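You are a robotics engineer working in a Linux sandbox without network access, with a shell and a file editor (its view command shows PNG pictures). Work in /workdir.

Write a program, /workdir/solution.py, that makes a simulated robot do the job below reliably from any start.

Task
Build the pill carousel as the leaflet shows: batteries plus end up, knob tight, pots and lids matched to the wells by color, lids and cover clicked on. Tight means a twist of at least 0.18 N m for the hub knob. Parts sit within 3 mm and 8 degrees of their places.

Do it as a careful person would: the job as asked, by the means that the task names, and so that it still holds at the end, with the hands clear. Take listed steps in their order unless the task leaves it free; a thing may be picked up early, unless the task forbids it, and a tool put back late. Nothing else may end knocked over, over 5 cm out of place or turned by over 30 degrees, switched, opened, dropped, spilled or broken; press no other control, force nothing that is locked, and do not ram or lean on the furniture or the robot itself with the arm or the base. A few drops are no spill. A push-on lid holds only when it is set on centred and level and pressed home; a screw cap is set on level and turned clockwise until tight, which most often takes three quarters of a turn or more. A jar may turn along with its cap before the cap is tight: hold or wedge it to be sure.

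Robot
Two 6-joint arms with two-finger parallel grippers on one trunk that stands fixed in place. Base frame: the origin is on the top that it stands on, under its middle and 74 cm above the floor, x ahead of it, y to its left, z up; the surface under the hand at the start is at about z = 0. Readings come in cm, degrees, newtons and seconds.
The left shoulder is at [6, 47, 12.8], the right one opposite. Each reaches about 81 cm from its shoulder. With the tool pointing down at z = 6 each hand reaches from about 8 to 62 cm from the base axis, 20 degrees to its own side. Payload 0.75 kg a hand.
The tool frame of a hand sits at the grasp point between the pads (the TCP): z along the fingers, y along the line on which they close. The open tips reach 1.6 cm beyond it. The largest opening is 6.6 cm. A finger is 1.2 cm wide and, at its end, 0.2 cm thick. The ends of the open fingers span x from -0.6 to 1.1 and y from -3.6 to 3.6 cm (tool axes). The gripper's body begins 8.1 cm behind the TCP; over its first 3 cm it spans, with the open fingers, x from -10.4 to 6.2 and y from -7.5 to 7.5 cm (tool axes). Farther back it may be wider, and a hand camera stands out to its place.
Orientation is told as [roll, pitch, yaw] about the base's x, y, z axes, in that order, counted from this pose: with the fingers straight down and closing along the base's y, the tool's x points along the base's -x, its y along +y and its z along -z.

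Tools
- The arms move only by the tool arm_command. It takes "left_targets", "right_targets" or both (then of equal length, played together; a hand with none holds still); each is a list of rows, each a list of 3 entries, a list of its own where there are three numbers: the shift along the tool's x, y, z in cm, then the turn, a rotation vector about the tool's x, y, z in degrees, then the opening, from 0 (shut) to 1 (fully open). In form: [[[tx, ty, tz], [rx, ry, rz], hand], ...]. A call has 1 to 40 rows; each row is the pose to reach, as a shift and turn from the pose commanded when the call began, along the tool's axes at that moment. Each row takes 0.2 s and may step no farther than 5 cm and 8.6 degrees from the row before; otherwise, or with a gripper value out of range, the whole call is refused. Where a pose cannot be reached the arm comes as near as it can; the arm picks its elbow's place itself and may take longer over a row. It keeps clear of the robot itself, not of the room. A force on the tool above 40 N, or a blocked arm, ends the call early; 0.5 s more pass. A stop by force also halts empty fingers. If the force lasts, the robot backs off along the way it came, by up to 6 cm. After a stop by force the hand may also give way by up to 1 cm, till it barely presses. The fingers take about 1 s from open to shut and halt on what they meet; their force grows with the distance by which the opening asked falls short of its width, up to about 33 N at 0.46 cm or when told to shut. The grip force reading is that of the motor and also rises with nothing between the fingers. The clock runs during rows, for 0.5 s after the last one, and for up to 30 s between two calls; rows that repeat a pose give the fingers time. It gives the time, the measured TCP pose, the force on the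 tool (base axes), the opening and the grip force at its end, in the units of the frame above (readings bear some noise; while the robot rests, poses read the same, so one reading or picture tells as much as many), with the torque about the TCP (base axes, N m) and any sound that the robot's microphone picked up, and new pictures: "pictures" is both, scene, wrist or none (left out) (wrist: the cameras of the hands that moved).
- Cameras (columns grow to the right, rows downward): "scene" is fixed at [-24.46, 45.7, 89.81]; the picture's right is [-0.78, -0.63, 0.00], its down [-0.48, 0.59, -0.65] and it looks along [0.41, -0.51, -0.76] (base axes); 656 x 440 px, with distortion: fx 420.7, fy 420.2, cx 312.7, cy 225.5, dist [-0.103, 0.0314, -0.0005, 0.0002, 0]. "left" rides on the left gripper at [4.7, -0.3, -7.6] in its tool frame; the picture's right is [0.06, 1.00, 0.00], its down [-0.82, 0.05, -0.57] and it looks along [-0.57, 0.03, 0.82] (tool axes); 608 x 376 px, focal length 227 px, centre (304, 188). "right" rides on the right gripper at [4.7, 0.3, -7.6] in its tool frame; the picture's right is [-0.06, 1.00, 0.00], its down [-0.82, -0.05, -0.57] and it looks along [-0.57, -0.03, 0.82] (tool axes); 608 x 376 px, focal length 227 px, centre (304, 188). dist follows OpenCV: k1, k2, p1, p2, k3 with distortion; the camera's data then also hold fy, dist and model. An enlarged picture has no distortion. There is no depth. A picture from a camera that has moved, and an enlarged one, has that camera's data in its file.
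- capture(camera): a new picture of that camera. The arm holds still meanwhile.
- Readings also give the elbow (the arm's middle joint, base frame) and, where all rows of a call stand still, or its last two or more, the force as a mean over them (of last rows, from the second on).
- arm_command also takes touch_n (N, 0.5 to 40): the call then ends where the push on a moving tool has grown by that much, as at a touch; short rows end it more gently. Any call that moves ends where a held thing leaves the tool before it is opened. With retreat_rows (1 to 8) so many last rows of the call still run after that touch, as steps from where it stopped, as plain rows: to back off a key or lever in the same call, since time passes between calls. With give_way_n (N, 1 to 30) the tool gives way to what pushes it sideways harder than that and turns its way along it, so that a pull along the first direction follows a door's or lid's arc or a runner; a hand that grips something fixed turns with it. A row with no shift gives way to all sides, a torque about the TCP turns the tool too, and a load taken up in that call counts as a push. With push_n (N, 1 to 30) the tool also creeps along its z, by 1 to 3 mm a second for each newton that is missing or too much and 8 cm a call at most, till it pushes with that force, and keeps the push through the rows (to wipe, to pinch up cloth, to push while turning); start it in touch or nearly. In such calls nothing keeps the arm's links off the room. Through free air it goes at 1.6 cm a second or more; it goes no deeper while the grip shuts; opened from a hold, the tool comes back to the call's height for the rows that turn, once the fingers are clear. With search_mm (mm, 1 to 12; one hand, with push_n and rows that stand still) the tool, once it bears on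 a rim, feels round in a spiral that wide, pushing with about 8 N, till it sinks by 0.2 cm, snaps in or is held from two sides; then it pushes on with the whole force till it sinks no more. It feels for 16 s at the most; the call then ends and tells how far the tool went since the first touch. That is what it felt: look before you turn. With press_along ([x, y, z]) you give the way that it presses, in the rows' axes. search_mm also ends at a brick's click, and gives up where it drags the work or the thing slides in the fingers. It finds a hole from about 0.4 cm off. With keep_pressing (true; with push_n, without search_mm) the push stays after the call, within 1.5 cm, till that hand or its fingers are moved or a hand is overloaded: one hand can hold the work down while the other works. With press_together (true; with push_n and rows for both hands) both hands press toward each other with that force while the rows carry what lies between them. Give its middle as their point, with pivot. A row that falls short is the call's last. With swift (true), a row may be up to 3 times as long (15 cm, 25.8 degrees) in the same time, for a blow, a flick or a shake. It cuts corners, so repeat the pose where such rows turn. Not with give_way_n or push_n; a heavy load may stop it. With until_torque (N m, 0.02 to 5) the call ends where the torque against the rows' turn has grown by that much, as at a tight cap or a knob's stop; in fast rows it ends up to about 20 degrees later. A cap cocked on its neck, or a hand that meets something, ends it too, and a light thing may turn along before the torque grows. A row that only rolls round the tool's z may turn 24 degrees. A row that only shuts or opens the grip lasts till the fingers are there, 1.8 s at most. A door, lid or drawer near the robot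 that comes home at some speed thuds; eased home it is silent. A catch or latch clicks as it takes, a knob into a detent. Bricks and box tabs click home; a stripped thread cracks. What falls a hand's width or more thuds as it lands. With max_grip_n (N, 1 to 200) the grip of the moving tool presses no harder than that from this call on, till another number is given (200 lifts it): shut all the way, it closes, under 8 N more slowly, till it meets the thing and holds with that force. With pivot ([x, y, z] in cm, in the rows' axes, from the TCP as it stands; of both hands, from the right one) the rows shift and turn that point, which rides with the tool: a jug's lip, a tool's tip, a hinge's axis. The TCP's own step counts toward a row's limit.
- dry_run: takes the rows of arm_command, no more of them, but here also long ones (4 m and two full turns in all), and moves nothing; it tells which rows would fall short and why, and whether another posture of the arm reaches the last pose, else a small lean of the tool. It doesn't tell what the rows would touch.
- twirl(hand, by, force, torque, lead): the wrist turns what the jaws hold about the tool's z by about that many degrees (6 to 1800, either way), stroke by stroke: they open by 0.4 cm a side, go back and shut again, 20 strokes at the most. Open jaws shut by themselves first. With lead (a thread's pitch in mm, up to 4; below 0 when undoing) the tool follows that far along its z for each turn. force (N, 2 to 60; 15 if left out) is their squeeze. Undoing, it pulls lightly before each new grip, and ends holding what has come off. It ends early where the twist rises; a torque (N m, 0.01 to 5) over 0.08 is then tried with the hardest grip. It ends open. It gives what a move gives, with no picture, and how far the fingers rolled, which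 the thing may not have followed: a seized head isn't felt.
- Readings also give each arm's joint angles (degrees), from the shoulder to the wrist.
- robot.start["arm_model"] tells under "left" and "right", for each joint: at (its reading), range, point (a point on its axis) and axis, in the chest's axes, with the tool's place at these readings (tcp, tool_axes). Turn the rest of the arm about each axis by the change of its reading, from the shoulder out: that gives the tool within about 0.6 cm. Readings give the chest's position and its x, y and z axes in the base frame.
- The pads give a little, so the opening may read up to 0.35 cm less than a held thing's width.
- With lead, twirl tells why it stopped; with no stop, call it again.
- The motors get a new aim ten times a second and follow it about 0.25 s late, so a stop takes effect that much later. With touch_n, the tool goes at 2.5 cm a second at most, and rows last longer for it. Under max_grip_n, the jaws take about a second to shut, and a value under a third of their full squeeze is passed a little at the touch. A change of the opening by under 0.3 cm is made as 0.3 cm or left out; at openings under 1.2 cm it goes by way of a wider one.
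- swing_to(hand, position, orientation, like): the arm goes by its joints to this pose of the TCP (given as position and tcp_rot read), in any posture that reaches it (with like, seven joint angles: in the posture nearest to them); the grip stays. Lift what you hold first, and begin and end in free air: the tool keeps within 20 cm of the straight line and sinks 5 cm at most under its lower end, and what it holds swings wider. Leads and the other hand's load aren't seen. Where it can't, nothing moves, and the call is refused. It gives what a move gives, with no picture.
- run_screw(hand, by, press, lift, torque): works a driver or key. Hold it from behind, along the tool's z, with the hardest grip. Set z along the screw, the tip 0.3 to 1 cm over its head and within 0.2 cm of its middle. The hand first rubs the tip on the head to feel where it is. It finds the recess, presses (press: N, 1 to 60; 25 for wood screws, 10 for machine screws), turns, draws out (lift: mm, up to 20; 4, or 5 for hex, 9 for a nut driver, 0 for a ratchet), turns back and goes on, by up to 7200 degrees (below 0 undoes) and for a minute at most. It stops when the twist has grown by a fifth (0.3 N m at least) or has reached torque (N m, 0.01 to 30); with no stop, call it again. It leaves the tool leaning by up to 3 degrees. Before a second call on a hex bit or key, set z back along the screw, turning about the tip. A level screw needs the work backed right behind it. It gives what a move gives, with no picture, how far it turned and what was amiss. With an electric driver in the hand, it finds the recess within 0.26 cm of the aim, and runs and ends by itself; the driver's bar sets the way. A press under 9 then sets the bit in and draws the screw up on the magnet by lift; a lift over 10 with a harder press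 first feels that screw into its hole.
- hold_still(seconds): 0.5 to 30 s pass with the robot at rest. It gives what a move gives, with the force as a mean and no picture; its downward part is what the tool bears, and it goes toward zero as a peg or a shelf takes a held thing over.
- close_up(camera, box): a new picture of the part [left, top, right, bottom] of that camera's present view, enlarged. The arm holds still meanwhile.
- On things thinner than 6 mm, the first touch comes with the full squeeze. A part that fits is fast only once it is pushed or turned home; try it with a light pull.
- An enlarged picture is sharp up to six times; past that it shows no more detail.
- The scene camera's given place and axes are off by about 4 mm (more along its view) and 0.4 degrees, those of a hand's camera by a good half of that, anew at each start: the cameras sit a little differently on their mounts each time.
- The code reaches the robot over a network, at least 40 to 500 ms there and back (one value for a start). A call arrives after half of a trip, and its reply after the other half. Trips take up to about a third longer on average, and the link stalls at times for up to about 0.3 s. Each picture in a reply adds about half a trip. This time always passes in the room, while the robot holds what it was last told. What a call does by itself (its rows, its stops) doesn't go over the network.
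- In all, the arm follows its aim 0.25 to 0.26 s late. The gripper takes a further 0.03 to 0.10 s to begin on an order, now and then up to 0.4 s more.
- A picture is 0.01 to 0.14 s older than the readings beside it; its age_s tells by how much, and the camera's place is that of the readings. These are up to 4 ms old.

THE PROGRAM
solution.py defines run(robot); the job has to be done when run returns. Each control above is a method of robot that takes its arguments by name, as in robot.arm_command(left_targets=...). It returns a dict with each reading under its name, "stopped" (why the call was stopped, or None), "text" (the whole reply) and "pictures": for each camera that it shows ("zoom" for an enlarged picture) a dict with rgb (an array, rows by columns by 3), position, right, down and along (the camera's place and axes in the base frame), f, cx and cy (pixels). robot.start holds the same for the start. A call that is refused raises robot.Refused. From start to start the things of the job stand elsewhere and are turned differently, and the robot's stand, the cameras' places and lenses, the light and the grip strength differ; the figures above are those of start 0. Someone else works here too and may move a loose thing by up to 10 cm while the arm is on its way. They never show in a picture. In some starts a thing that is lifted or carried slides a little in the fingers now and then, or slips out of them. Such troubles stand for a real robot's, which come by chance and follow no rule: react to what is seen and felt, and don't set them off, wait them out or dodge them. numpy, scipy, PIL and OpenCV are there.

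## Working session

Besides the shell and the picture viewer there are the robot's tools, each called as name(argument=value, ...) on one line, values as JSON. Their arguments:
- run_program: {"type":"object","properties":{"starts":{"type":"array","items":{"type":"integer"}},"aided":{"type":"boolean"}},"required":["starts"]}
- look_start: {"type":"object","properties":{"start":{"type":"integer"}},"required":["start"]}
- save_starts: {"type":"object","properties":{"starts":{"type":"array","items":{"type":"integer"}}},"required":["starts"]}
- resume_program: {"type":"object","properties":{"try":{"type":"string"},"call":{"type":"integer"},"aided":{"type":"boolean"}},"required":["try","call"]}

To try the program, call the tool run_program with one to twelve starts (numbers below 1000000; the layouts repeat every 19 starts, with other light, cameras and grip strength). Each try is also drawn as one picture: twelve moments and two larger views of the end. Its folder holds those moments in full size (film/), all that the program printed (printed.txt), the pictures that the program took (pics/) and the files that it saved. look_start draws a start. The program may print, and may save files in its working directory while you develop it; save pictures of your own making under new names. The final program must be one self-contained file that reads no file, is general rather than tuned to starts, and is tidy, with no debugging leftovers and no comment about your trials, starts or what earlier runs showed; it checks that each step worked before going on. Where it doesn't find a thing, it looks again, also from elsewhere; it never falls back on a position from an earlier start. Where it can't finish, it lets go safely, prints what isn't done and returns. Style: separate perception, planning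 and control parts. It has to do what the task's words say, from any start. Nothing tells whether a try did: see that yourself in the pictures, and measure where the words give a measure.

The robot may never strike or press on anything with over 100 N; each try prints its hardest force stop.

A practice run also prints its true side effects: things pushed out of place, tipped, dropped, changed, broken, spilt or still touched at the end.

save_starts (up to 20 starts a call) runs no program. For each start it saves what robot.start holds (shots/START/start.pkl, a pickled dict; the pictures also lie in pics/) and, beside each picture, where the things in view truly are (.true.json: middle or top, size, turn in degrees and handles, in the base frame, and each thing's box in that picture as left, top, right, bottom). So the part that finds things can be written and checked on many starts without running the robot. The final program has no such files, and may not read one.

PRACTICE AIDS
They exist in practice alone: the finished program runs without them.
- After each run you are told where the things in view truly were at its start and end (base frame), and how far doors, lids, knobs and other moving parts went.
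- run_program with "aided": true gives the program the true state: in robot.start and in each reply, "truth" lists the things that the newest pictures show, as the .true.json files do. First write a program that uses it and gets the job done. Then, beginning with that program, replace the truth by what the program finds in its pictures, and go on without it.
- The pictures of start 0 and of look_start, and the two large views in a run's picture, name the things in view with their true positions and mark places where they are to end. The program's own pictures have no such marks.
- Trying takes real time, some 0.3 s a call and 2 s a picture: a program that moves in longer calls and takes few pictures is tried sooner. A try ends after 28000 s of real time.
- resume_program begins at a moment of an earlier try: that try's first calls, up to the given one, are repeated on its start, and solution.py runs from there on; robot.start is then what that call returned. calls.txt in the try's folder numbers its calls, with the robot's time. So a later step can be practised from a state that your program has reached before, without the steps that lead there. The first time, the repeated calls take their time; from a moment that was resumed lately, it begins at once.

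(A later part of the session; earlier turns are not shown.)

```bash
cd /workdir && cat src/c_fit.py src/d_belief.py
```

```text
# ======================================================================================
# Perception: fitting a shape's edges to a picture.
# ======================================================================================

class View:
    """A picture without distortion, and the camera that took it."""

    def __init__(self, picture, camera=None):
        self.rgb = np.ascontiguousarray(picture['rgb'])
        self.f, self.centre = picture['f'], np.array([picture['cx'], picture['cy']])
        self.height, self.width = self.rgb.shape[:2]
        axes = np.array([picture['right'], picture['down'], picture['along']], float).T
        self.read_camera = pose(Rotation.from_matrix(axes).as_matrix(), picture['position'])
        self.camera = self.read_camera if camera is None else camera
        self.lab = cv2.cvtColor(self.rgb.astype(np.float32) / 255, cv2.COLOR_RGB2Lab)
        self.smooth = cv2.GaussianBlur(self.lab, (0, 0), 0.8)
        self.blockers = []
        self._edge_maps = {}

    @property
    def eye(self):
        return self.camera[:3, 3]

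    def project(self, points):
        local = carry(inverse(self.camera), points)
        return self.centre + self.f * local[..., :2] / np.maximum(local[..., 2:], 0.1)

    def rays(self, pixels):
        flat = (np.asarray(pixels, float) - self.centre) / self.f
        return np.concatenate([flat, np.ones_like(flat[..., :1])], -1) @ self.camera[:3, :3].T

    def on_level(self, pixels, z):
        rays = self.rays(pixels)
        return self.eye + rays * (z - self.eye[2]) / np.minimum(rays[..., 2:], -1e-3)

    def inside(self, pixels, border=2):
        return np.all((pixels > border) & (pixels < np.array([self.width, self.height]) - border), -1)

    def pixel_size(self, point):
        return max(carry(inverse(self.camera), point)[2], 1.0) / self.f

    def sample(self, image, pixels):
        grid = (np.asarray(pixels) - 0.5).astype(np.float32).reshape(len(pixels), -1, 2)
        values = cv2.remap(image, grid, None, cv2.INTER_LINEAR, borderMode=cv2.BORDER_REPLICATE)
        return values.reshape(*np.shape(pixels)[:-1], *image.shape[2:])

    def shows(self, points, others=()):
        """Which points lie in the picture and behind none of the (shape, pose) pairs."""
        seen = self.inside(self.project(points))
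        for shape, frame in itertools.chain(self.blockers, others):
            if seen.any():
                back = inverse(frame)
                seen[seen] = ~shape.hides(carry(back, points[seen]), carry(back, self.eye), 0.08)
        return seen

    def edge_maps(self, scale):
        """For each of eight directions, how strong an edge runs that way within `scale` pixels."""
        if scale not in self._edge_maps:
            small = cv2.resize(self.lab, None, fx=1 / scale, fy=1 / scale, interpolation=cv2.INTER_AREA)
            small = cv2.GaussianBlur(small, (0, 0), 0.6)
            gx, gy = (cv2.Sobel(small, cv2.CV_32F, *order) / 8 for order in ((1, 0), (0, 1)))
            xx, yy, xy = (gx * gx).sum(2), (gy * gy).sum(2), (gx * gy).sum(2)
            power = np.sqrt((xx - yy) ** 2 + 4 * xy ** 2)
            normal = 0.5 * np.arctan2(2 * xy, xx - yy)
            strength = power / (power + 9)
            maps = [strength * np.exp(4 * (np.cos(2 * (normal - k * np.pi / 8)) - 1)) for k in range(8)]
            maps = [cv2.GaussianBlur(m.astype(np.float32), (0, 0), 0.7) for m in maps]
            maps = [m - 0.7 * cv2.blur(m, (11, 11)) for m in maps]
            self._edge_maps[scale] = np.pad(np.array(maps), ((0, 0), (1, 1), (1, 1)))
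        return self._edge_maps[scale]


class Fit:
    """A pose, the share of the shape's visible edges that the picture bears out, and the pose's information."""

    def __init__(self, frame, support=0.0, count=0, information=None):
        self.pose, self.support, self.count, self.information = frame, support, count, information


def visible_edges(view, shape, frame, others=(), spacing=4.0):
    """The shape's edge points that the view shows, their pixels and the edges' normals in the picture."""
    eye = carry(inverse(frame), view.eye)
    local, along = shape.edges(eye, max(spacing * view.pixel_size(frame[:3, 3]), 0.05))
    keep = ~shape.hides(local, eye)
    keep[keep] = view.shows(carry(frame, local[keep]), others)
    local, along = local[keep], along[keep]
    pixels = view.project(carry(frame, local))
    tangents = unit(view.project(carry(frame, local + 0.01 * along)) - pixels + 1e-12)
    return local, pixels, np.c_[-tangents[:, 1], tangents[:, 0]]


def edge_candidates(view, pixels, normals, reach):
    """Along each normal: where edges of that direction lie and how much each one counts."""
    steps = np.arange(-reach - 1, reach + 1.01, 0.5)
    line = pixels[:, None] + steps[None, :, None] * normals[:, None]
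    aside = np.c_[normals[:, 1], -normals[:, 0]][:, None]
    left, middle, right = (view.sample(view.smooth, line + k * aside) for k in (-1.2, 0, 1.2))
    profile = (left + middle + right) / 3
    across = np.linalg.norm(profile[:, 2:] - profile[:, :-2], axis=2)
    along = np.linalg.norm(right - left, axis=2)[:, 1:-1] / 2.4
    before, peak, after = across[:, :-2], across[:, 1:-1], across[:, 2:]
    is_edge = (peak > before) & (peak >= after) & (peak > 1.0) & (along[:, 1:-1] < 0.5 * peak + 0.3)
    offsets = steps[2:-2] + 0.25 * (before - after) / np.minimum(before - 2 * peak + after, -1e-6)
    return np.where(is_edge, offsets, 0), is_edge * peak ** 2 / (peak ** 2 + 6)


def refine(view, shape, frame, slack, others=(), reach=5.0, prior=None):
    """Pull the shape's edges onto the picture's.

    `slack` holds the standard deviations (three turns, three shifts, base axes) of the pose about `prior`.
    """
    prior = frame if prior is None else prior
    stiffness = np.diag(1 / np.square(slack))
    support, count, information = 0.0, 0, np.zeros((6, 6))
    for width in np.geomspace(reach / 2, 0.6, 6):
        local, pixels, normals = visible_edges(view, shape, frame, others)
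        count = len(local)
        if count < 10:
            return Fit(frame)
        offsets, weights = edge_candidates(view, pixels, normals, math.ceil(3 * width))
        for _ in range(3):
            points = carry(frame, local)
            now = view.project(points)
            misses = offsets - ((now - pixels) * normals).sum(1)[:, None]
            likely = weights * np.exp(-0.5 * (misses / width) ** 2)
            total = likely.sum(1)
            miss = (likely * misses).sum(1) / np.maximum(total, 1e-9)
            trust = weights.max(1) * total / (total + 0.15)
            pull = np.stack([((view.project(points + 1e-3 * axis) - now) * normals).sum(1) for axis in np.eye(3)], 1) / 1e-3
            jacobian = np.c_[np.radians(np.cross(points - frame[:3, 3], pull)), pull]
            information = jacobian.T @ (jacobian * trust[:, None]) / (1 + width) ** 2
            strain = np.r_[turn_vector(frame[:3, :3] @ prior[:3, :3].T), frame[:3, 3] - prior[:3, 3]]
            step = np.linalg.solve(information + stiffness,
                                   jacobian.T @ (trust * miss) / (1 + width) ** 2 - stiffness @ strain)
            frame = pose(turn(step[:3]) @ frame[:3, :3], frame[:3, 3] + step[3:])
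        support = float((weights * np.exp(-0.5 * (misses / 0.9) ** 2)).max(1).mean())
    return Fit(frame, support, count, information)


def sweep(view, shape, frame, radius, others=(), keep=3):
    """The best matches of the shape within `radius` cm of its pose, across the line of sight."""
    middle = frame[:3, 3]
    sight = unit(middle - view.eye)
    span = np.linalg.norm(middle - view.eye)
    pixel = view.pixel_size(middle)
    scale = int(np.clip(round(radius / pixel / 25), 1, 4))
    local, pixels, normals = visible_edges(view, shape, frame, others, 2.5 * scale)
    if len(local) < 10:
        return []
    chosen = np.linspace(0, len(local) - 1, min(len(local), 250)).astype(int)
    bins = np.round(np.arctan2(normals[chosen, 1], normals[chosen, 0]) * 8 / np.pi).astype(int) % 8
    side = unit(np.cross(view.camera[:3, 1], sight))
    steps = np.arange(-radius, radius + 1e-6, scale * pixel)
    grid = np.stack(np.meshgrid(steps, steps), -1).reshape(-1, 2)
    swings = turn(np.degrees(grid / span) @ np.array([side, np.cross(sight, side)]))
    seen = (view.camera[:3, :3].T @ swings).astype(np.float32) @ (carry(frame, local[chosen]) - view.eye).T.astype(np.float32)
    maps = view.edge_maps(scale)
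    columns, rows = (np.clip((view.centre[k] + view.f * seen[:, k] / np.maximum(seen[:, 2], 0.1)) / scale + 1,
                             0, maps.shape[2 - k] - 1).astype(int) for k in (0, 1))
    scores = maps[bins, rows, columns].mean(1).reshape(len(steps), len(steps))
    peaks = np.flatnonzero(scores >= cv2.dilate(scores, np.ones((5, 5))))
    best = peaks[np.argsort(-scores.flat[peaks])[:keep]]
    return [(scores.flat[k], pose(swings[k] @ frame[:3, :3], view.eye + swings[k] @ (middle - view.eye)), scale)
            for k in best]


# ======================================================================================
# Perception: one Kalman filter for the arms' errors, the cameras' mounts and the parts' places.
# ======================================================================================

class Belief:
    """An arm's state is its joints' offsets and sag and its camera's turn and shift; a part's is x, y, yaw."""

    ARM_DOUBT = [0.6, 0.8, 0.8, 2.0, 2.0, 4.0] + [0, 0.3, 0.3, 0, 0.8, 0] + [0.2] * 3 + [0.17] * 3
    SCENE_DOUBT = [0.35] * 3 + [0.5] * 3

    def __init__(self):
        self.mean, self.spread, self.slots = np.zeros(0), np.zeros((0, 0)), {}
        for hand in SIDES:
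            self.reset(hand, np.zeros(len(self.ARM_DOUBT)), self.ARM_DOUBT)
        self.reset('scene', np.zeros(6), self.SCENE_DOUBT)

    def reset(self, key, mean, doubt):
        if key not in self.slots:
            self.slots[key] = np.arange(len(mean)) + len(self.mean)
            self.mean, self.spread = np.pad(self.mean, (0, len(mean))), np.pad(self.spread, (0, len(mean)))
        slot = self.slots[key]
        self.mean[slot] = mean
        self.spread[slot] = self.spread[:, slot] = 0
        self.loosen(key, doubt)

    def loosen(self, key, doubt):
        self.spread[self.slots[key], self.slots[key]] += np.square(doubt)

    def state(self, key):
        return self.mean[self.slots[key]]

    def joint_error(self, hand, joints):
        state = self.state(hand)
        return state[:6] + state[6:12] * gravity_load(hand, joints)

    def true_tool(self, hand, read):
        joints = joints_for(hand, read)
        return tool_at(hand, joints + self.joint_error(hand, joints)) @ inverse(tool_at(hand, joints)) @ read

    def read_joints(self, hand, tool):
        joints = joints_for(hand, tool)
        return joints - self.joint_error(hand, joints)

    def mount(self, hand):
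        state = self.state(hand)
        return pose(turn(state[12:15]) @ MOUNTS[hand][:3, :3], MOUNTS[hand][:3, 3] + state[15:])

    def camera(self, source, read_camera):
        if source in SIDES:
            return self.true_tool(source, read_camera @ inverse(MOUNTS[source])) @ self.mount(source)
        state = self.state(source)
        return pose(turn(state[:3]) @ read_camera[:3, :3], read_camera[:3, 3] + state[3:])

    def place(self, part, frame, doubt=1.0):
        """Start afresh on a part that rests at this pose."""
        yaw = yaw_of(frame) if abs(frame[2, 0]) < 0.7 else heading(frame[:3, 2])
        part.attitude = inverse(standing(*frame[:2, 3], 0, yaw)) @ frame
        self.reset(part, [*frame[:2, 3], yaw], [doubt, doubt, 10 * doubt])

    def pose_of(self, part):
        x, y, yaw = self.state(part)
        return standing(x, y, 0, yaw) @ part.attitude

    def update(self, keys, expect, fit, noise, gate):
        """Take in a fitted pose unless it lies more than `gate` deviations from the expected one."""
        def miss():
            expected = expect()
            return np.r_[turn_vector(fit.pose[:3, :3] @ expected[:3, :3].T), fit.pose[:3, 3] - expected[:3, 3]]

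        residual, jacobian = miss(), np.zeros((6, len(self.mean)))
        for index in np.concatenate([self.slots[key] for key in keys]):
            self.mean[index] += 1e-3
            jacobian[:, index] = (residual - miss()) / 1e-3
            self.mean[index] -= 1e-3
        noise = noise + 4 * np.linalg.inv(fit.information + 1e-5 * np.eye(6))
        weight = np.linalg.inv(jacobian @ self.spread @ jacobian.T + noise)
        surprise = math.sqrt(residual @ weight @ residual)
        if surprise < gate:
            gain = self.spread @ jacobian.T @ weight / max(1.0, surprise / 4) ** 2
            self.mean += gain @ residual
            self.spread -= gain @ jacobian @ self.spread
            self.spread = (self.spread + self.spread.T) / 2
        return surprise

    def see(self, view, part, fit, gate=7.0):
        """Take in a resting part's fit in a view; returns how surprising it was."""
        sight = fit.pose[:3, 3] - view.eye
        noise = np.diag([part.kind.tilt_doubt ** 2] * 3 + [0.02 ** 2] * 3)
        noise[3:, 3:] += np.outer(sight, sight) * part.kind.size_doubt ** 2
        assumed = view.camera
        surprise = self.update((view.source, part), lambda: assumed @ inverse(
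            self.camera(view.source, view.read_camera)) @ self.pose_of(part), fit, noise, gate)
        return surprise
```

```bash
cd /workdir && cat tools/dev.py tools/shapes0.py tools/t8.py dev0.py solution.py
```

```text
import sys, json, glob, pickle, os
import numpy as np, cv2
from PIL import Image
np.set_printoptions(precision=2,suppress=True,linewidth=170)
def loadpic(path):
    path=path.replace('.png','').replace('.json','')
    j=json.load(open(path+'.json')); j['rgb']=np.array(Image.open(path+'.png').convert('RGB')); return j
def src(*names):
    return '\n'.join(open(f).read() for f in sorted(glob.glob('/workdir/src/*.py')) if not names or os.path.basename(f)[0] in names)
def draw(view,items,sc=2,others=()):
    im=cv2.resize(view.rgb,None,fx=sc,fy=sc,interpolation=cv2.INTER_CUBIC)
    cols=[(0,255,0),(255,0,255),(0,255,255),(255,255,0),(255,0,0)]
    for k,(shape,frame) in enumerate(items):
        _,px,_=G['visible_edges'](view,shape,frame,others)
        for u,v in px: cv2.circle(im,(int((u*sc-.5)*16),int((v*sc-.5)*16)),12,cols[k%5],-1,cv2.LINE_AA,4)
    return im
def label(im,t,y=14):
    im=np.ascontiguousarray(im); cv2.putText(im,t,(3,y),0,.45,(0,0,0),3); cv2.putText(im,t,(3,y),0,.45,(255,255,0),1); return im
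def mont(ims,cols,out='/workdir/view/a.png'):
    h=max(i.shape[0] for i in ims); w=max(i.shape[1] for i in ims); rows=-(-len(ims)//cols)
    M=np.zeros((rows*h,cols*w,3),np.uint8)
    for k,i in enumerate(ims): M[k//cols*h:k//cols*h+i.shape[0],k%cols*w:k%cols*w+i.shape[1]]=i
    Image.fromarray(M).save(out)
G={}
def use(ns,*names):
    exec(compile(src(*names),'src','exec'),G); ns.update({k:v for k,v in G.items() if not k.startswith('__')})
def fingers(gap):
    s=Shape()
    wedge=np.array([[0.9,0,1.95],[-0.2,0,1.95],[0.9,.3,1.95],[-0.2,.3,1.95],[1.9,.3,-3],[1.9,2.6,-3],[-3.7,.7,-5.1],[-3.7,2.6,-5.1],[0,.7,-6],[1.9,2.6,-6]])
    car=np.array([[x,y,z] for x,z in [(1.8,-2.9),(2.9,-3.6),(3.4,-5),(3,-6.2),(-3.7,-6.2),(-3.7,-5.1)] for y in (0.7,4.4)])
    for side in (-1,1):
        for h in (wedge,car): s.solid_hull((h+[0,gap/2,0])*[1,side,1])
    return s
WHEEL=dict(R=9.8,t=.4,rc=6.4,ri=2.0,ro=2.25,h=1.6,hi=.95,ho=1.6,H=3.6)
def wheel(d):
    s=Shape().solid_tube(d['hi'],d['R'],0,d['t']).ring(d['R'],d['t']).tube(d['hi'],d['ho'],d['t'],d['H'])
    for k in range(7):
        a=np.radians(-90-k*360/7); at=(d['rc']*np.cos(a),d['rc']*np.sin(a))
        s.tube(d['ri'],d['ro'],d['t'],d['h'],at).ring(d['ri'],d['t'],at)
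    return s
def rpy(r): return Rotation.from_euler('xyz',r,degrees=True).as_matrix()@TOOL_DOWN
def getviews(run):
    L=pickle.load(open(run+'/log.pkl','rb')); files=sorted(glob.glob(run+'/pics/*.png'))[3:]; out=[]; last=L[0][2]
    for name,k,r in L[1:]:
        if 'left_position' in r: last=r
        for cam in r['pictures']:
            f=files.pop(0); h=k.get('camera',cam)
            v=View(loadpic(f)); v.name=f.split('/')[-1][:-4]; v.hand=h
            if h!='scene':
                v.tool=pose(rpy(last[h+'_tcp_rot']),last[h+'_position']); v.q=np.array(last[h+'_joint angles']); v.gap=last[h+'_finger_gap']
                v.blockers=[(fingers(v.gap),v.tool)]
            out.append(v)
    return out
def locate(v,shape,T,rad=2.5,slack=(8,8,8,3,3,3),rolls=(0,),others=()):
    c=[]
    for roll in rolls:
        c+=sweep(v,shape,pose(turn([0,0,roll])@T[:3,:3],T[:3,3]),rad,others)
    c.sort(key=lambda x:-x[0])
    fits=[refine(v,shape,refine(v,shape,f,slack,others,reach=3*s+2).pose,slack,others,reach=3) for sc,f,s in c[:3]]
    return max(fits,key=lambda f:f.support)
def bundle(items,make,d,free,iters=4,slack=(8,8,8,3,3,3),reach=3):
    """items: list of [view, pose]; refines dims d[free]"""
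    d=dict(d)
    for it in range(iters):
        S=make(d); H=np.zeros((len(free),)*2); g=np.zeros(len(free)); sup=[]
        for item in items:
            v=item[0]; f=refine(v,S,item[1],slack,reach=reach); T=item[1]=f.pose; sup.append(f.support)
            eye=carry(inverse(T),v.eye); step=3*v.pixel_size(T[:3,3])
            loc,al=S.edges(eye,step); keep=~S.hides(loc,eye)&v.shows(carry(T,loc))
            P=carry(T,loc[keep]); px=v.project(P); t=unit(v.project(carry(T,loc[keep]+.01*al[keep]))-px); n=np.c_[-t[:,1],t[:,0]]
            off,w=edge_candidates(v,px,n,4); wd=2.0 if it<iters-2 else .9
            lk=w*np.exp(-.5*(off/wd)**2); tot=lk.sum(1); miss=(lk*off).sum(1)/np.maximum(tot,1e-9); tr=w.max(1)*tot/(tot+.15)
            pull=np.stack([((v.project(P+1e-3*a)-px)*n).sum(1) for a in np.eye(3)],1)/1e-3
            Jp=np.c_[np.radians(np.cross(P-T[:3,3],pull)),pull]; Jd=[]
            for k in free:
                e=dict(d); e[k]+=1e-6; l2,_=make(e).edges(eye,step)
                Jd.append(((v.project(carry(T,l2[keep]))-px)*n).sum(1)/1e-6 if len(l2)==len(loc) else 0*miss)
            Jd=np.array(Jd).T; A=Jp.T@(Jp*tr[:,None])+np.diag(1/np.square(slack)); B=Jp.T@(Jd*tr[:,None])
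            H+=Jd.T@(Jd*tr[:,None])-B.T@np.linalg.solve(A,B); g+=Jd.T@(tr*miss)-B.T@np.linalg.solve(A,Jp.T@(tr*miss))
        H+=np.eye(len(free))*4
        s=np.linalg.solve(H,g)
        for k,x in zip(free,s): d[k]+=x
    sd=np.sqrt(np.diag(np.linalg.inv(H)))*.5
    print('support',np.array(sup)); print(' '.join(f'{k}={d[k]:.3f}({e:.3f})' for k,e in zip(free,sd)))
    return d
BASE=dict(R=10.4,Rb=10.2,zb=1.8,zt=2.0,hx0=12.0,hx1=16.0,hy=4.0,hz=4.2,bx=14.0,by=1.95,br=1.4,pr=.4,pz=6.8,pz0=6.0,dx0=-3.6,dx1=0.9,dy0=-12.9,dy1=-11.1,px=16.6,py=5.0,tx=4.4,ty=-13.4)
def base(d):
    s=Shape().solid_tube(0,d['R'],0,d['zb']).solid_tube(0,d['Rb'],0,d['zt']).ring(d['R'],d['zb']).ring(d['Rb'],d['zt']).ring(d['R'],0)
    s.solid_box([8,-d['py'],0],[d['px'],d['py'],d['zt']]).solid_box([-d['tx'],d['ty'],0],[d['tx'],-8,d['zt']])
    s.box([d['hx0'],-d['hy'],d['zt']],[d['hx1'],d['hy'],d['hz']])
    for y in(-1,1): s.ring(d['br'],d['hz'],(d['bx'],y*d['by']))
    s.solid_tube(0,d['pr'],d['zt'],d['pz']).wall(d['pr'],d['zt'],d['pz']).ring(d['pr'],d['zt'])
    for y in(d['dy0'],d['dy1']): s.line([d['dx0']+.3,y,d['zt']],[d['dx1']-.3,y,d['zt']])
    for x in(d['dx0'],d['dx1']): s.line([x,d['dy0']+.3,d['zt']],[x,d['dy1']-.3,d['zt']])
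    return s
def basepose(c,yaw): return standing(c[0],c[1],0,yaw)@standing(-3.1,1.5)
def Rx(a): return turn([a,0,0])
def Ry(a): return turn([0,a,0])
def Rz(a): return turn([0,0,a])
def fk(q,side,links=False):
    """q: six angles; side +1 left"""
    S=np.array([6,47*side,12.8]); R=Rz(-side*q[0]); ax=[(-side*UP,S)]
    ax.append((R[:,1],S)); R=R@Ry(q[1]); E=S+R@[6,0,30]
    ax.append((R[:,1],E)); R=R@Ry(q[2]-90); W=E+R@[30,0,0]
    ax.append((-side*R[:,0],W)); R=R@Rx(-side*q[3])
    ax.append((R[:,1],W)); R=R@Ry(q[4])
    ax.append((-side*R[:,0],W)); R=R@Rx(-side*q[5])
    T=pose(R@np.array([[0,0,1],[0,1,0],[-1,0,0.]]),W+R@[19.97,0,0])
    return (T,ax) if links else T
def jac(q,side):
    T,ax=fk(q,side,True)
    return np.array([np.r_[a,np.radians(np.cross(a,T[:3,3]-p))] for a,p in ax]).T
from dev import *
use(globals(),'a','b','c','d'); exec(open('shapes0.py').read())
from types import SimpleNamespace as NS
class P:
    def __init__(s,t,z): s.kind=NS(tilt_doubt=t,size_doubt=z)
V=getviews('/workdir/runs/004_start14'); V2=getviews('/workdir/runs/005_start14'); N={v.name[:3]:v for v in V}; N.update({'b'+v.name[:3]:v for v in V2})
for v in N.values(): v.source=v.hand
WHEEL.update(t=.35,ri=2.03,ho=1.58)
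BASE.update(R=10.36,Rb=10.28,zb=1.82,zt=2.2,hx0=11.7,hx1=15.7,hz=4.4,bx=13.7,by=1.9,br=1.37,dx0=-3.92,dx1=.5,dy0=-12.9,dy1=-10.92)
W=standing(40.8,33.4,0,-78); B=standing(29.9,5.8,0,-90)@standing(-3.15,1.55)
b=Belief(); w=P(.1,.001); ba=P(.3,.003); b.place(w,W,.03); b.loosen(w,[0,0,.3]); b.place(ba,B,.1)
def cal(v):
    v.camera=b.camera(v.source,v.read_camera); v.tool=v.camera@inverse(b.mount(v.source)); v.blockers=[(fingers(v.gap),v.tool)]
bk=['060','061','063','064','068','071','072','073','075','076','080','084','b104','b107','b143']
sur=[]
for v,p,S in [(v,w,wheel(WHEEL)) for v in V[:21]+[N['b112']]]+[(N[k],ba,base(BASE)) for k in bk]:
    cal(v); f=locate(v,S,b.pose_of(p),rolls=(-3,0,3) if len(sur)in(0,27) else (0,)); sur.append(b.see(v,p,f))
print(np.array(sur))
for h in SIDES: print(h,b.state(h),'\n   +-',np.sqrt(np.diag(b.spread))[b.slots[h]])
print(b.state(w),b.state(ba))
for v in N.values(): cal(v)
pickle.dump({k:v.camera for k,v in N.items()},open('cams14.pkl','wb'))
ims=[]
def crop(v,S,T,w=100,sc=3,z=1.5):
    im=draw(v,[(S,T)],sc); c=(v.project(carry(T,[0,0,z]))*sc).astype(int); w*=sc
    im=np.pad(im,((w,w),(w,w),(0,0))); return im[c[1]:c[1]+2*w,c[0]:c[0]+2*w]
def go(make,d,free,its,rolls=(0,),w=130,show=1,z=1.5):
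    sl=(.1,.1,8,2,2,.02)
    items=[]
    for k,T in its:
        f=locate(N[k],make(d),T,rad=1,rolls=rolls).pose; items.append([N[k],standing(*f[:2,3],0,yaw_of(f))])
    for i in range(2):
        d=bundle(items,make,d,free,6,reach=5,slack=sl) if i else d
        for it in items: it[1]=standing(*it[1][:2,3],0,yaw_of(it[1]))
    for v,T in items:
        F=refine(v,make(d),T,(8,8,8,3,3,3)).pose; print('  ',v.name,T[:3,3],'free',F[:3,3],turn_vector(F[:3,:3]@T[:3,:3].T))
    for v,T in items[len(items)-show:]: ims.append(crop(v,make(d),T,w,2,z))
    return d
go(lambda d:Shape().solid_tube(0,d['r'],0,d['h']).wall(d['r'],0,d['h']).ring(d['r'],d['z0']).ring(d['r'],d['band']).ring(d['r'],d['h']).ring(d['rt'],d['ht']),dict(r=1.3,z0=.05,h=4.72,band=3.25,rt=1.22,ht=4.85),['r','z0','h','band','rt','ht'],[('037',standing(45,58.6)),('040',standing(45,58.6)),('b115',standing(45,58.6))],w=150,z=2.5)
go(lambda d:Shape().tube(d['ri'],d['r'],0,d['h']),dict(r=.9,ri=.54,h=3.8),['r','ri','h'],[('052',standing(17.1,26.7)),('055',standing(17.1,26.7))])
go(lambda d:Shape().solid_tube(d['ri'],d['r'],.3,d['h']).wall(d['r'],.3,d['h']).ring(d['r'],d['h']).ring(d['ri'],d['h']).ring(d['r0'],0),dict(r=1.9,ri=1.6,h=3.35,r0=1.8),['r','ri','h','r0'],[('087',standing(26.2,-31.2)),('091',standing(26.2,-31.2)),('b137',standing(26.2,-31.2)),('b140',standing(28.3,-20.4))])
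go(lambda d:Shape().solid_tube(0,d['r'],0,d['h']).wall(d['r'],0,d['h']).ring(d['r'],0).ring(d['rt'],d['ht']).solid_tube(0,d['rt'],0,d['ht']),dict(r=2.2,h=.95,rt=2.1,ht=1.25),['r','rt','ht'],[('094',standing(42.1,-37.2)),('098',standing(42.1,-37.2)),('b132',standing(42.1,-37.2))],show=2,z=.6)
go(lambda d:Shape().box([-d['a'],-d['b'],0],[d['a'],d['b'],d['h']]),dict(a=2.35,b=4.35,h=4.5),['a','b','h'],[('044',standing(27,59.1,0,-29)),('048',standing(27,59.1,0,-29)),('b120',standing(27,59.1,0,-29))],w=150,z=2.5)
go(lambda d:Shape().solid_tube(0,d['r'],0,d['h']).wall(d['r'],0,d['h']).ring(d['r'],0).ring(d['rt'],d['ht']).solid_tube(0,d['rt'],0,d['ht']),dict(r=1.7,h=1.5,rt=1.6,ht=1.85),['r','rt','ht'],[('b128',standing(23.7,35.3)),('059',standing(23.7,35.3)),('b124',standing(23.7,35.3))],show=2,z=1)
go(base,BASE,['R','Rb','zb','zt','hx0','hx1','hy','hz','bx','by','br','pr'],[(k,b.pose_of(ba)) for k in bk],show=0)
mont(ims,4)
import numpy as np, pickle, time
from scipy.spatial.transform import Rotation as Rot
R0=np.diag([-1.,1,-1])
def rpy2R(r): return Rot.from_euler('xyz',r,degrees=True).as_matrix()@R0
def R2rpy(R): return Rot.from_matrix(R@R0).as_euler('xyz',degrees=True)
class Dev:
    def __init__(s,robot):
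        s.r=robot; s.last=robot.start; s.log=[('start',{},s.strip(robot.start))]; s.grip={'left':1,'right':1}
    def strip(s,r):
        d=dict(r); d['pictures']={k:{a:b for a,b in v.items() if a!='rgb'} for k,v in (r.get('pictures') or {}).items()}; return d
    def call(s,name,**k):
        r=getattr(s.r,name)(**k)
        if 'left_position' in r: s.last=r
        s.log.append((name,k,s.strip(r)))
        return r
    def save(s): pickle.dump(s.log,open('log.pkl','wb'))
    def pose(s,h): return np.array(s.last[h+'_position']),rpy2R(s.last[h+'_tcp_rot'])
    def rows(s,h,p,R,step=3.5,ang=7,hold=1):
        p0,Rc=s.pose(h); d=Rc.T@(np.array(p)-p0); w=Rot.from_matrix(Rc.T@R).as_rotvec(degrees=True)
        n=int(max(1,np.ceil(np.linalg.norm(d)/step),np.ceil(np.linalg.norm(w)/ang)))
        return [[list(d*min(1,i/n)),list(w*min(1,i/n)),s.grip[h]] for i in range(1,n+1+hold)]
    def go(s,h,p,rpy,**k):
        r=s.call('arm_command',**{h+'_targets':s.rows(h,p,rpy2R(rpy))},**k); s.show(h,r); return r
    def show(s,h,r,tag=''):
        print(len(s.log)-1,tag,r['time_s'],r[h+'_position'],r[h+'_tcp_rot'],'F',r[h+'_contact_force'],'q',r[h+'_joint angles'],r[h+'_finger_gap'],r[h+'_finger_force'],r['stopped'])
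import itertools
import math

import cv2
import numpy as np
from scipy.spatial import ConvexHull
from scipy.spatial.transform import Rotation

# ======================================================================================
# Geometry. Lengths are in cm, angles in degrees, poses are 4 x 4 matrices.
# ======================================================================================

UP = np.array([0.0, 0.0, 1.0])
TOOL_DOWN = np.diag([-1.0, 1.0, -1.0])


def pose(rotation=None, position=None):
    matrix = np.eye(4)
    if rotation is not None:
        matrix[:3, :3] = rotation
    if position is not None:
        matrix[:3, 3] = position
    return matrix


def inverse(frame):
    return pose(frame[:3, :3].T, -frame[:3, :3].T @ frame[:3, 3])


def carry(frame, points):
    return np.asarray(points, float) @ frame[:3, :3].T + frame[:3, 3]


def turn(vector):
    return Rotation.from_rotvec(vector, degrees=True).as_matrix()


def turn_vector(rotation):
    return Rotation.from_matrix(rotation).as_rotvec(degrees=True)


def turn_between(a, b):
    """The smallest rotation that takes direction a to direction b."""
    axis = np.cross(a, b)
    size = np.linalg.norm(axis)
    if size < 1e-9:
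        return np.eye(3) if a @ b > 0 else turn([180, 0, 0])
    return turn(axis / size * math.degrees(math.atan2(size, a @ b)))


def standing(x, y, z=0.0, yaw=0.0):
    return pose(turn([0, 0, yaw]), [x, y, z])


def shifted(frame, shift):
    return pose(frame[:3, :3], frame[:3, 3] + shift)


def heading(vector):
    return math.degrees(math.atan2(vector[1], vector[0]))


def yaw_of(frame):
    return heading(frame[:3, 0])


def tilt_of(frame):
    return angle_between(frame[:3, 2], UP)


def angle_between(a, b):
    return math.degrees(math.atan2(np.linalg.norm(np.cross(a, b)), np.dot(a, b)))


def wrap(angle, period=360.0):
    return (angle + period / 2) % period - period / 2


def unit(vector):
    return vector / np.linalg.norm(vector, axis=-1, keepdims=True)


def distance(a, b):
    """How far apart two poses are, seen from above."""
    return float(np.linalg.norm(a[:2, 3] - b[:2, 3]))


class Shape:
    """A part as upright tubes and convex blocks, with the edges that show in a picture."""

    def __init__(self):
        self.rings, self.walls, self.lines, self.tubes, self.hulls = [], [], [], [], []

    def ring(self, radius, z, at=(0, 0)):
        self.rings.append((*at, radius, z))
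        return self

    def wall(self, radius, low, high, at=(0, 0)):
        self.walls.append((*at, radius, low, high))
        return self

    def line(self, a, b):
        self.lines.append((np.array(a, float), np.array(b, float)))
        return self

    def solid_tube(self, inner, outer, low, high, at=(0, 0)):
        self.tubes.append((*at, inner, outer, low, high))
        return self

    def solid_hull(self, corners):
        self.hulls.append(np.unique(ConvexHull(corners).equations.round(6), axis=0))
        return self

    def solid_box(self, low, high):
        return self.solid_hull(list(itertools.product(*zip(low, high))))

    def tube(self, inner, outer, low, high, at=(0, 0)):
        self.solid_tube(inner, outer, low, high, at).wall(outer, low, high, at)
        self.ring(outer, low, at).ring(outer, high, at)
        return self.ring(inner, high, at) if inner else self

    def box(self, low, high):
        corners = list(itertools.product(*zip(low, high)))
        for a, b in itertools.combinations(corners, 2):
            if sum(i != j for i, j in zip(a, b)) == 1:
                self.line(a, b)
        return self.solid_box(low, high)

    def edges(self, eye, step):
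        """Points along the edges, about a step apart, and the edges' directions there."""
        points, directions = [], []
        for x, y, radius, z in self.rings:
            a = np.linspace(0, 2 * np.pi, max(12, int(2 * np.pi * radius / step)), endpoint=False)
            points.append(np.c_[x + radius * np.cos(a), y + radius * np.sin(a), np.full(len(a), z)])
            directions.append(np.c_[-np.sin(a), np.cos(a), np.zeros(len(a))])
        lines = list(self.lines)
        for x, y, radius, low, high in self.walls:
            away = math.hypot(eye[0] - x, eye[1] - y)
            for side in (-1, 1) if away > 1.3 * radius else ():
                a = math.atan2(eye[1] - y, eye[0] - x) + side * math.acos(radius / away)
                foot = np.array([x + radius * math.cos(a), y + radius * math.sin(a), 0])
                lines.append((foot + low * UP, foot + high * UP))
        for a, b in lines:
            count = max(1, int(np.linalg.norm(b - a) / step))
            points.append(a + np.outer((np.arange(count) + 0.5) / count, b - a))
            directions.append(np.tile(unit(b - a), (count, 1)))
        return np.vstack(points), np.vstack(directions)

    def hides(self, points, eye, margin=-0.02):
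        """Which points the solids, grown by the margin, hide from the eye."""
        rays = eye - points
        rays[np.abs(rays) < 1e-9] = 1e-9
        hidden = np.zeros(len(points), bool)
        for x, y, inner, outer, low, high in self.tubes:
            ends = (np.array([[low - margin], [high + margin]]) - points[:, 2]) / rays[:, 2]
            first, last = np.clip(ends.min(0), 0, 1), np.clip(ends.max(0), 0, 1)
            start, way = points[:, :2] - (x, y), rays[:, :2]
            nearest = np.clip(-(start * way).sum(1) / (way * way).sum(1), first, last)
            away = [np.linalg.norm(start + way * t[:, None], axis=1) for t in (nearest, first, last)]
            hidden |= (last > first) & (away[0] < outer + margin) & (np.maximum(away[1], away[2]) > inner - margin)
        for planes in self.hulls:
            slope = rays @ planes[:, :3].T + 1e-12
            crossing = (margin - points @ planes[:, :3].T - planes[:, 3]) / slope
            hidden |= np.where(slope > 0, crossing, 1).min(1, initial=1) > np.where(slope < 0, crossing, 0).max(1, initial=0)
        return hidden


# ======================================================================================
# The robot's build.
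# ======================================================================================

SIDES = {'left': 1, 'right': -1}
UPPER_ARM, FOREARM, HAND = np.array([6.0, 0.0, 30.0]), 30.0, 19.97
JOINT_RANGE = np.array([[-175, 175], [-104, 70], [2, 178], [-175, 175], [-105, 126], [-175, 175]], float)


def shoulder(hand):
    return np.array([6.0, 47.0 * SIDES[hand], 12.8])


def spin(axis, angle):
    c, s = math.cos(math.radians(angle)), math.sin(math.radians(angle))
    i, j = (axis + 1) % 3, (axis + 2) % 3
    matrix = np.eye(3)
    matrix[i, i], matrix[i, j], matrix[j, i], matrix[j, j] = c, -s, s, c
    return matrix


def arm_links(hand, joints):
    """The elbow, the wrist and the tool's pose at these six joint angles."""
    side = SIDES[hand]
    axes = spin(2, -side * joints[0]) @ spin(1, joints[1])
    elbow = shoulder(hand) + axes @ UPPER_ARM
    axes = axes @ spin(1, joints[2] - 90)
    wrist = elbow + FOREARM * axes[:, 0]
    axes = axes @ spin(0, -side * joints[3]) @ spin(1, joints[4]) @ spin(0, -side * joints[5])
    return elbow, wrist, pose(axes @ spin(1, 90), wrist + HAND * axes[:, 0])


def tool_at(hand, joints):
    return arm_links(hand, joints)[2]


def stretch(hand, tool):
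    """How far the wrist is from the shoulder."""
    return float(np.linalg.norm(tool[:3, 3] - HAND * tool[:3, 2] - shoulder(hand)))


def joints_for(hand, tool):
    """The joint angles, elbow up, that bring the tool to this pose or as near as the arm's length allows."""
    side, upper = SIDES[hand], np.linalg.norm(UPPER_ARM)
    wrist = tool[:3, 3] - HAND * tool[:3, 2] - shoulder(hand)
    out, span = math.hypot(wrist[0], wrist[1]), np.linalg.norm(wrist)
    rise = math.atan2(out, wrist[2]) - math.acos(np.clip((upper ** 2 + span ** 2 - FOREARM ** 2) / (2 * upper * span), -1, 1))
    drop = math.degrees(math.atan2(upper * math.cos(rise) - wrist[2], out - upper * math.sin(rise)))
    lift = math.degrees(rise - math.atan2(UPPER_ARM[0], UPPER_ARM[2]))
    m = (spin(2, heading(wrist)) @ spin(1, drop)).T @ tool[:3, :3] @ spin(1, -90)
    roll, pitch, twist = np.degrees([math.atan2(m[1, 0], -m[2, 0]), math.acos(np.clip(m[0, 0], -1, 1)),
                                     math.atan2(m[0, 1], m[0, 2])])
    return np.array([-side * heading(wrist), lift, drop + 90 - lift, -side * roll, pitch, -side * twist])
import numpy as np, pickle, time
from scipy.spatial.transform import Rotation as Rot
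R0=np.diag([-1.,1,-1])
def rpy2R(r): return Rot.from_euler('xyz',r,degrees=True).as_matrix()@R0
def R2rpy(R): return Rot.from_matrix(R@R0).as_euler('xyz',degrees=True)
class Dev:
    def __init__(s,robot):
        s.r=robot; s.last=robot.start; s.log=[('start',{},s.strip(robot.start))]; s.grip={'left':1,'right':1}
    def strip(s,r):
        d=dict(r); d['pictures']={k:{a:b for a,b in v.items() if a!='rgb'} for k,v in (r.get('pictures') or {}).items()}; return d
    def call(s,name,**k):
        r=getattr(s.r,name)(**k)
        if 'left_position' in r: s.last=r
        s.log.append((name,k,s.strip(r)))
        return r
    def save(s): pickle.dump(s.log,open('log.pkl','wb'))
    def pose(s,h): return np.array(s.last[h+'_position']),rpy2R(s.last[h+'_tcp_rot'])
    def rows(s,h,p,R,step=3.5,ang=7,hold=1):
        p0,Rc=s.pose(h); d=Rc.T@(np.array(p)-p0); w=Rot.from_matrix(Rc.T@R).as_rotvec(degrees=True)
        n=int(max(1,np.ceil(np.linalg.norm(d)/step),np.ceil(np.linalg.norm(w)/ang)))
        return [[list(d*min(1,i/n)),list(w*min(1,i/n)),s.grip[h]] for i in range(1,n+1+hold)]
    def go(s,h,p,rpy,**k):
        r=s.call('arm_command',**{h+'_targets':s.rows(h,p,rpy2R(rpy))},**k); s.show(h,r); return r
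    def show(s,h,r,tag=''):
        print(len(s.log)-1,tag,r['time_s'],r[h+'_position'],r[h+'_tcp_rot'],'F',r[h+'_contact_force'],'q',r[h+'_joint angles'],r[h+'_finger_gap'],r[h+'_finger_force'],r['stopped'])
def run(robot):
    D=Dev(robot); rng=np.random.default_rng(1); res=[]
    import io,contextlib
    out=open('out.txt','w')
    with contextlib.redirect_stdout(out):
        h='left'
        def read(): return pose(*D.pose(h)[::-1])
        aim=[None]
        def cmd(qs):
            Ts=[tool_at(h,q) for q in qs]; A=inverse(aim[0])
            rows=[[list((A@T)[:3,3]),list(turn_vector((A@T)[:3,:3])),1] for T in Ts]
            D.call('arm_command',left_targets=rows); aim[0]=Ts[-1]
            return joints_for(h,read())
        for P,rp in [([25,25,14],[0,0,-40]),([35,-5,16],[0,-15,-60])]:
            D.go(h,P,rp); aim[0]=read(); q0=joints_for(h,aim[0])
            d=np.array([1,1,-1,1,1,1.])*.9
            pats={'plain':[0],'dir':[-1,-1,-.5,0],'dirslow':[-1,-1,-.8,-.6,-.4,-.2,0],'dirfast':[-1.5,-1.5,0],
              'dith':[1,-.85,.7,-.6,.5,-.4,.3,-.2,.1,0],'dith2':[.7,.7,-.55,-.55,.42,.42,-.3,-.3,.2,.2,-.1,-.1,0]}
            for name,pat in pats.items():
                E=[];X=[]
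                for i in range(6):
                    q1=q0+rng.uniform(-.3,.3,6); pre=q1+rng.uniform(-1,1,6)
                    q=cmd([pre,pre]+[q1+d*k for k in pat]+[q1]); E.append(q-q1); X.append(read()[:3,3]-aim[0][:3,3])
                res.append((name,np.array(E),np.array(X)))
                print('##',name,np.round(np.mean(E,0),2),np.round(np.std(E,0),2),np.round(np.mean(X,0),2),np.round(np.std(X,0),3))
        def view(h,T,hh,yaw,lean,zoom,roll=0):
            R=rpy2R([roll,-lean,yaw]); d=R@np.array([-0.22,0,0.975]); cam=np.array(T)-d*hh; p=cam-R@np.array([4.7,0,-7.6])
            D.go(h,[p[0],p[1],max(p[2],14)],[roll,-lean,yaw]); D.go(h,p,[roll,-lean,yaw]); D.call('close_up',camera=h,box=[304-304/zoom,max(0,100-188/zoom),304+304/zoom,max(0,100-188/zoom)+376/zoom])
        view('left',[31.4,9,4],24,-56,45,2.5)
        view('left',[31.4,-4.7,3],26,-64,45,3.5)
        D.go('left',[25,30,25],[0,0,-40])
        view('left',[40.8,33.4,1],27,-20,40,2)
        view('left',[45,58.6,2.5],25,15,50,5)
        D.go('left',[25,50,25],[0,0,0])
        view('left',[27,59.1,2],26,-90,45,3)
        D.go('left',[25,50,25],[0,0,-40])
        view('left',[23.7,35.3,1],22,-90,40,5)
        view('left',[23.7,35.3,1],16,-60,0,4)
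        D.go('left',[30,45,25],[0,0,0])
        view('right',[42.1,-37.2,.6],25,-20,50,5)
        D.go('right',[30,-40,25],[0,0,0])
        view('right',[26.2,-31.2,1.7],25,90,50,5)
        view('right',[28.3,-20.4,1.7],25,70,50,5)
        view('right',[31.4,-4.7,3],26,70,45,3)
    D.save(); pickle.dump(res,open('res.pkl','wb'))
```

View /workdir/start0/pics/000_scene.png

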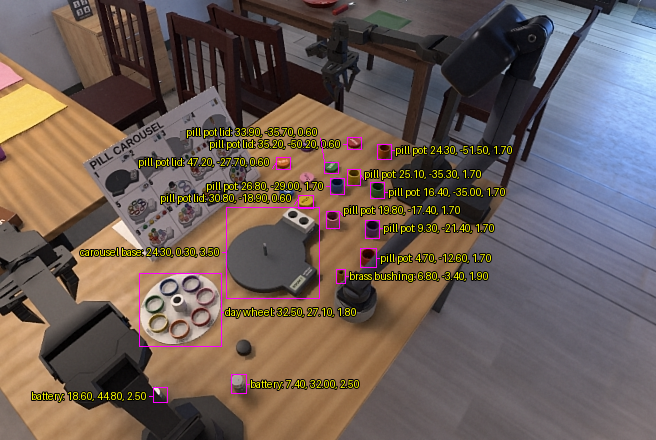

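```bash
cd /workdir && python -c "
import json
print(json.dumps(json.load(open('shots/14/pics/000_scene.true.json')),indent=0)[:3500].replace('\n',''))
" ; ls shots/14 shots/14/pics; cat tools/mont.py; python -c "
import pickle
s=pickle.load(open('shots/14/start.pkl','rb')); print(s.keys()); print(s['text']); print({k:v for k,v in s['pictures']['scene'].items() if k!='rgb'})"
```

```text
{"time_s": 0.0,"things": [{"name": "carousel base","centre": [29.9,5.8,3.5],"size": [27.0,23.8,7.0],"yaw": -90.0,"tilt": 0,"foot_top_z": [0.0,7.0],"box": [269,201,359,281]},{"name": "battery","centre": [22.2,50.5,2.5],"size": [2.6,2.6,5.0],"yaw": -150.0,"tilt": 0,"foot_top_z": [0.0,5.0],"box": [226,365,241,386]},{"name": "battery","centre": [45.0,58.6,2.5],"size": [2.6,2.6,5.0],"yaw": -163.0,"tilt": 0,"foot_top_z": [0.0,5.0],"box": [126,339,143,360]},{"name": "pill pot","centre": [10.2,-4.4,1.7],"size": [3.8,3.8,3.4],"yaw": 109.0,"tilt": 0,"foot_top_z": [0.0,3.4],"box": [394,241,409,258]},{"name": "pill pot","centre": [23.6,-38.1,1.7],"size": [3.8,3.8,3.4],"yaw": 170.0,"tilt": 0,"foot_top_z": [0.0,3.4],"box": [408,157,422,173]},{"name": "pill pot","centre": [26.2,-31.2,1.7],"size": [3.8,3.8,3.4],"yaw": -91.0,"tilt": 0,"foot_top_z": [0.0,3.4],"box": [391,166,404,182]},{"name": "pill pot","centre": [6.7,-18.6,1.7],"size": [3.8,3.8,3.4],"yaw": -30.0,"tilt": 0,"foot_top_z": [0.0,3.4],"box": [430,215,444,233]},{"name": "pill pot","centre": [28.3,-20.4,1.7],"size": [3.8,3.8,3.4],"yaw": -65.0,"tilt": 0,"foot_top_z": [0.0,3.4],"box": [367,183,381,199]},{"name": "pill pot","centre": [15.1,-20.4,1.7],"size": [3.8,3.8,3.4],"yaw": -161.0,"tilt": 0,"foot_top_z": [0.0,3.4],"box": [407,200,421,217]},{"name": "pill pot","centre": [21.3,-12.6,1.7],"size": [3.8,3.8,3.4],"yaw": 166.0,"tilt": 0,"foot_top_z":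 [0.0,3.4],"box": [374,207,388,224]},{"name": "brass bushing","centre": [17.1,26.7,1.9],"size": [1.8,1.8,3.8],"yaw": -146.0,"tilt": 0,"foot_top_z": [0.0,3.8],"box": [313,308,318,324]},{"name": "day wheel","centre": [40.8,33.4,1.8],"size": [19.6,19.6,3.6],"yaw": -78.0,"tilt": 0,"foot_top_z": [0.0,3.6],"box": [183,263,260,326]},{"name": "pill pot lid","centre": [42.1,-37.2,0.6],"size": [4.5,4.5,1.2],"yaw": 169.0,"tilt": 0,"foot_top_z": [0.0,1.3],"box": [356,144,369,155]},{"name": "pill pot lid","centre": [54.6,-21.4,0.6],"size": [4.5,4.5,1.2],"yaw": -94.0,"tilt": 0,"foot_top_z": [0.0,1.3]},{"name": "pill pot lid","centre": [37.3,-13.7,0.6],"size": [4.5,4.5,1.2],"yaw": -115.0,"tilt": 0,"foot_top_z": [0.0,1.3],"box": [328,188,343,202]},{"name": "pill pot lid","centre": [33.4,-31.9,0.6],"size": [4.5,4.5,1.2],"yaw": -85.0,"tilt": 0,"foot_top_z": [0.0,1.3],"box": [370,162,385,173]}]}
shots/14:
pics
start.pkl

shots/14/pics:
000_left.json
000_left.png
000_left.true.json
000_right.json
000_right.png
000_right.true.json
000_scene.json
000_scene.png
000_scene.true.json
import sys
from PIL import Image, ImageDraw
# usage: mont.py out cols scale files...
out=sys.argv[1]; cols=int(sys.argv[2]); sc=float(sys.argv[3]); fs=sys.argv[4:]
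ims=[Image.open(f).convert('RGB') for f in fs]
ims=[i.resize((int(i.width*sc),int(i.height*sc)),Image.LANCZOS) for i in ims]
w=max(i.width for i in ims); h=max(i.height for i in ims)
rows=(len(ims)+cols-1)//cols
M=Image.new('RGB',(w*cols,h*rows))
d=ImageDraw.Draw(M)
for k,(i,f) in enumerate(zip(ims,fs)):
    M.paste(i,((k%cols)*w,(k//cols)*h))
    d.text(((k%cols)*w+3,(k//cols)*h+3),'/'.join(f.split('/')[-3:]).replace('pics/','')[-30:],fill=(255,255,0))
M.save(out)
dict_keys(['stopped', 'text', 'time_s', 'left_position', 'left_tcp_rot', 'left_contact_force', 'left_ft_torque', 'left_finger_gap', 'left_finger_force', 'left_joint angles', 'left_elbow', 'right_position', 'right_tcp_rot', 'right_contact_force', 'right_ft_torque', 'right_finger_gap', 'right_finger_force', 'right_joint angles', 'right_elbow', 'chest position', 'chest axes', 'pictures', 'arm_model'])
time_s: 0.0
left_position: [34.93, 4.27, 21.42]
left_tcp_rot: [1.1, 0.8, -0.5]
left_contact_force: [0.1, -0.8, -0.2]
left_ft_torque: [0.05, 0.01, 0.0]
left_finger_gap: 6.61
left_finger_force: 0.1
left_joint angles: [55.9, 38.8, 0.0, 33.9, 0.1, 108.7, 55.4]
left_elbow: [19.2, 27.59, 32.5]
right_position: [29.61, -29.59, 29.04]
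right_tcp_rot: [-0.7, 0.8, 0.1]
right_contact_force: [-0.4, -0.9, -0.3]
right_ft_torque: [0.03, -0.04, 0.0]
right_finger_gap: 6.61
right_finger_force: 0.0
right_joint angles: [36.4, -10.7, 0.0, 89.9, 0.0, 101.9, 36.2]
right_elbow: [6.2, -46.79, 43.39]
chest position: [0.03, 0.0, 12.79]
chest axes: [[1.0, -0.0004, 0.0], [0.0004, 1.0, 0.0], [0.0, 0.0, 1.0]]
{'position': array([-28.08,  91.59, 112.5 ]), 'right': array([-0.8222, -0.5691,  0.    ]), 'down': array([-0.4031,  0.5823, -0.706 ]), 'along': array([ 0.4018, -0.5805, -0.7082]), 'f': 562.0, 'cx': 312.7, 'cy': 225.5, 'fy': 561.4, 'dist': array([-0.103 ,  0.0314, -0.0005,  0.0002,  0.    ]), 'model': 'radial', 'age_s': 0.111}
```

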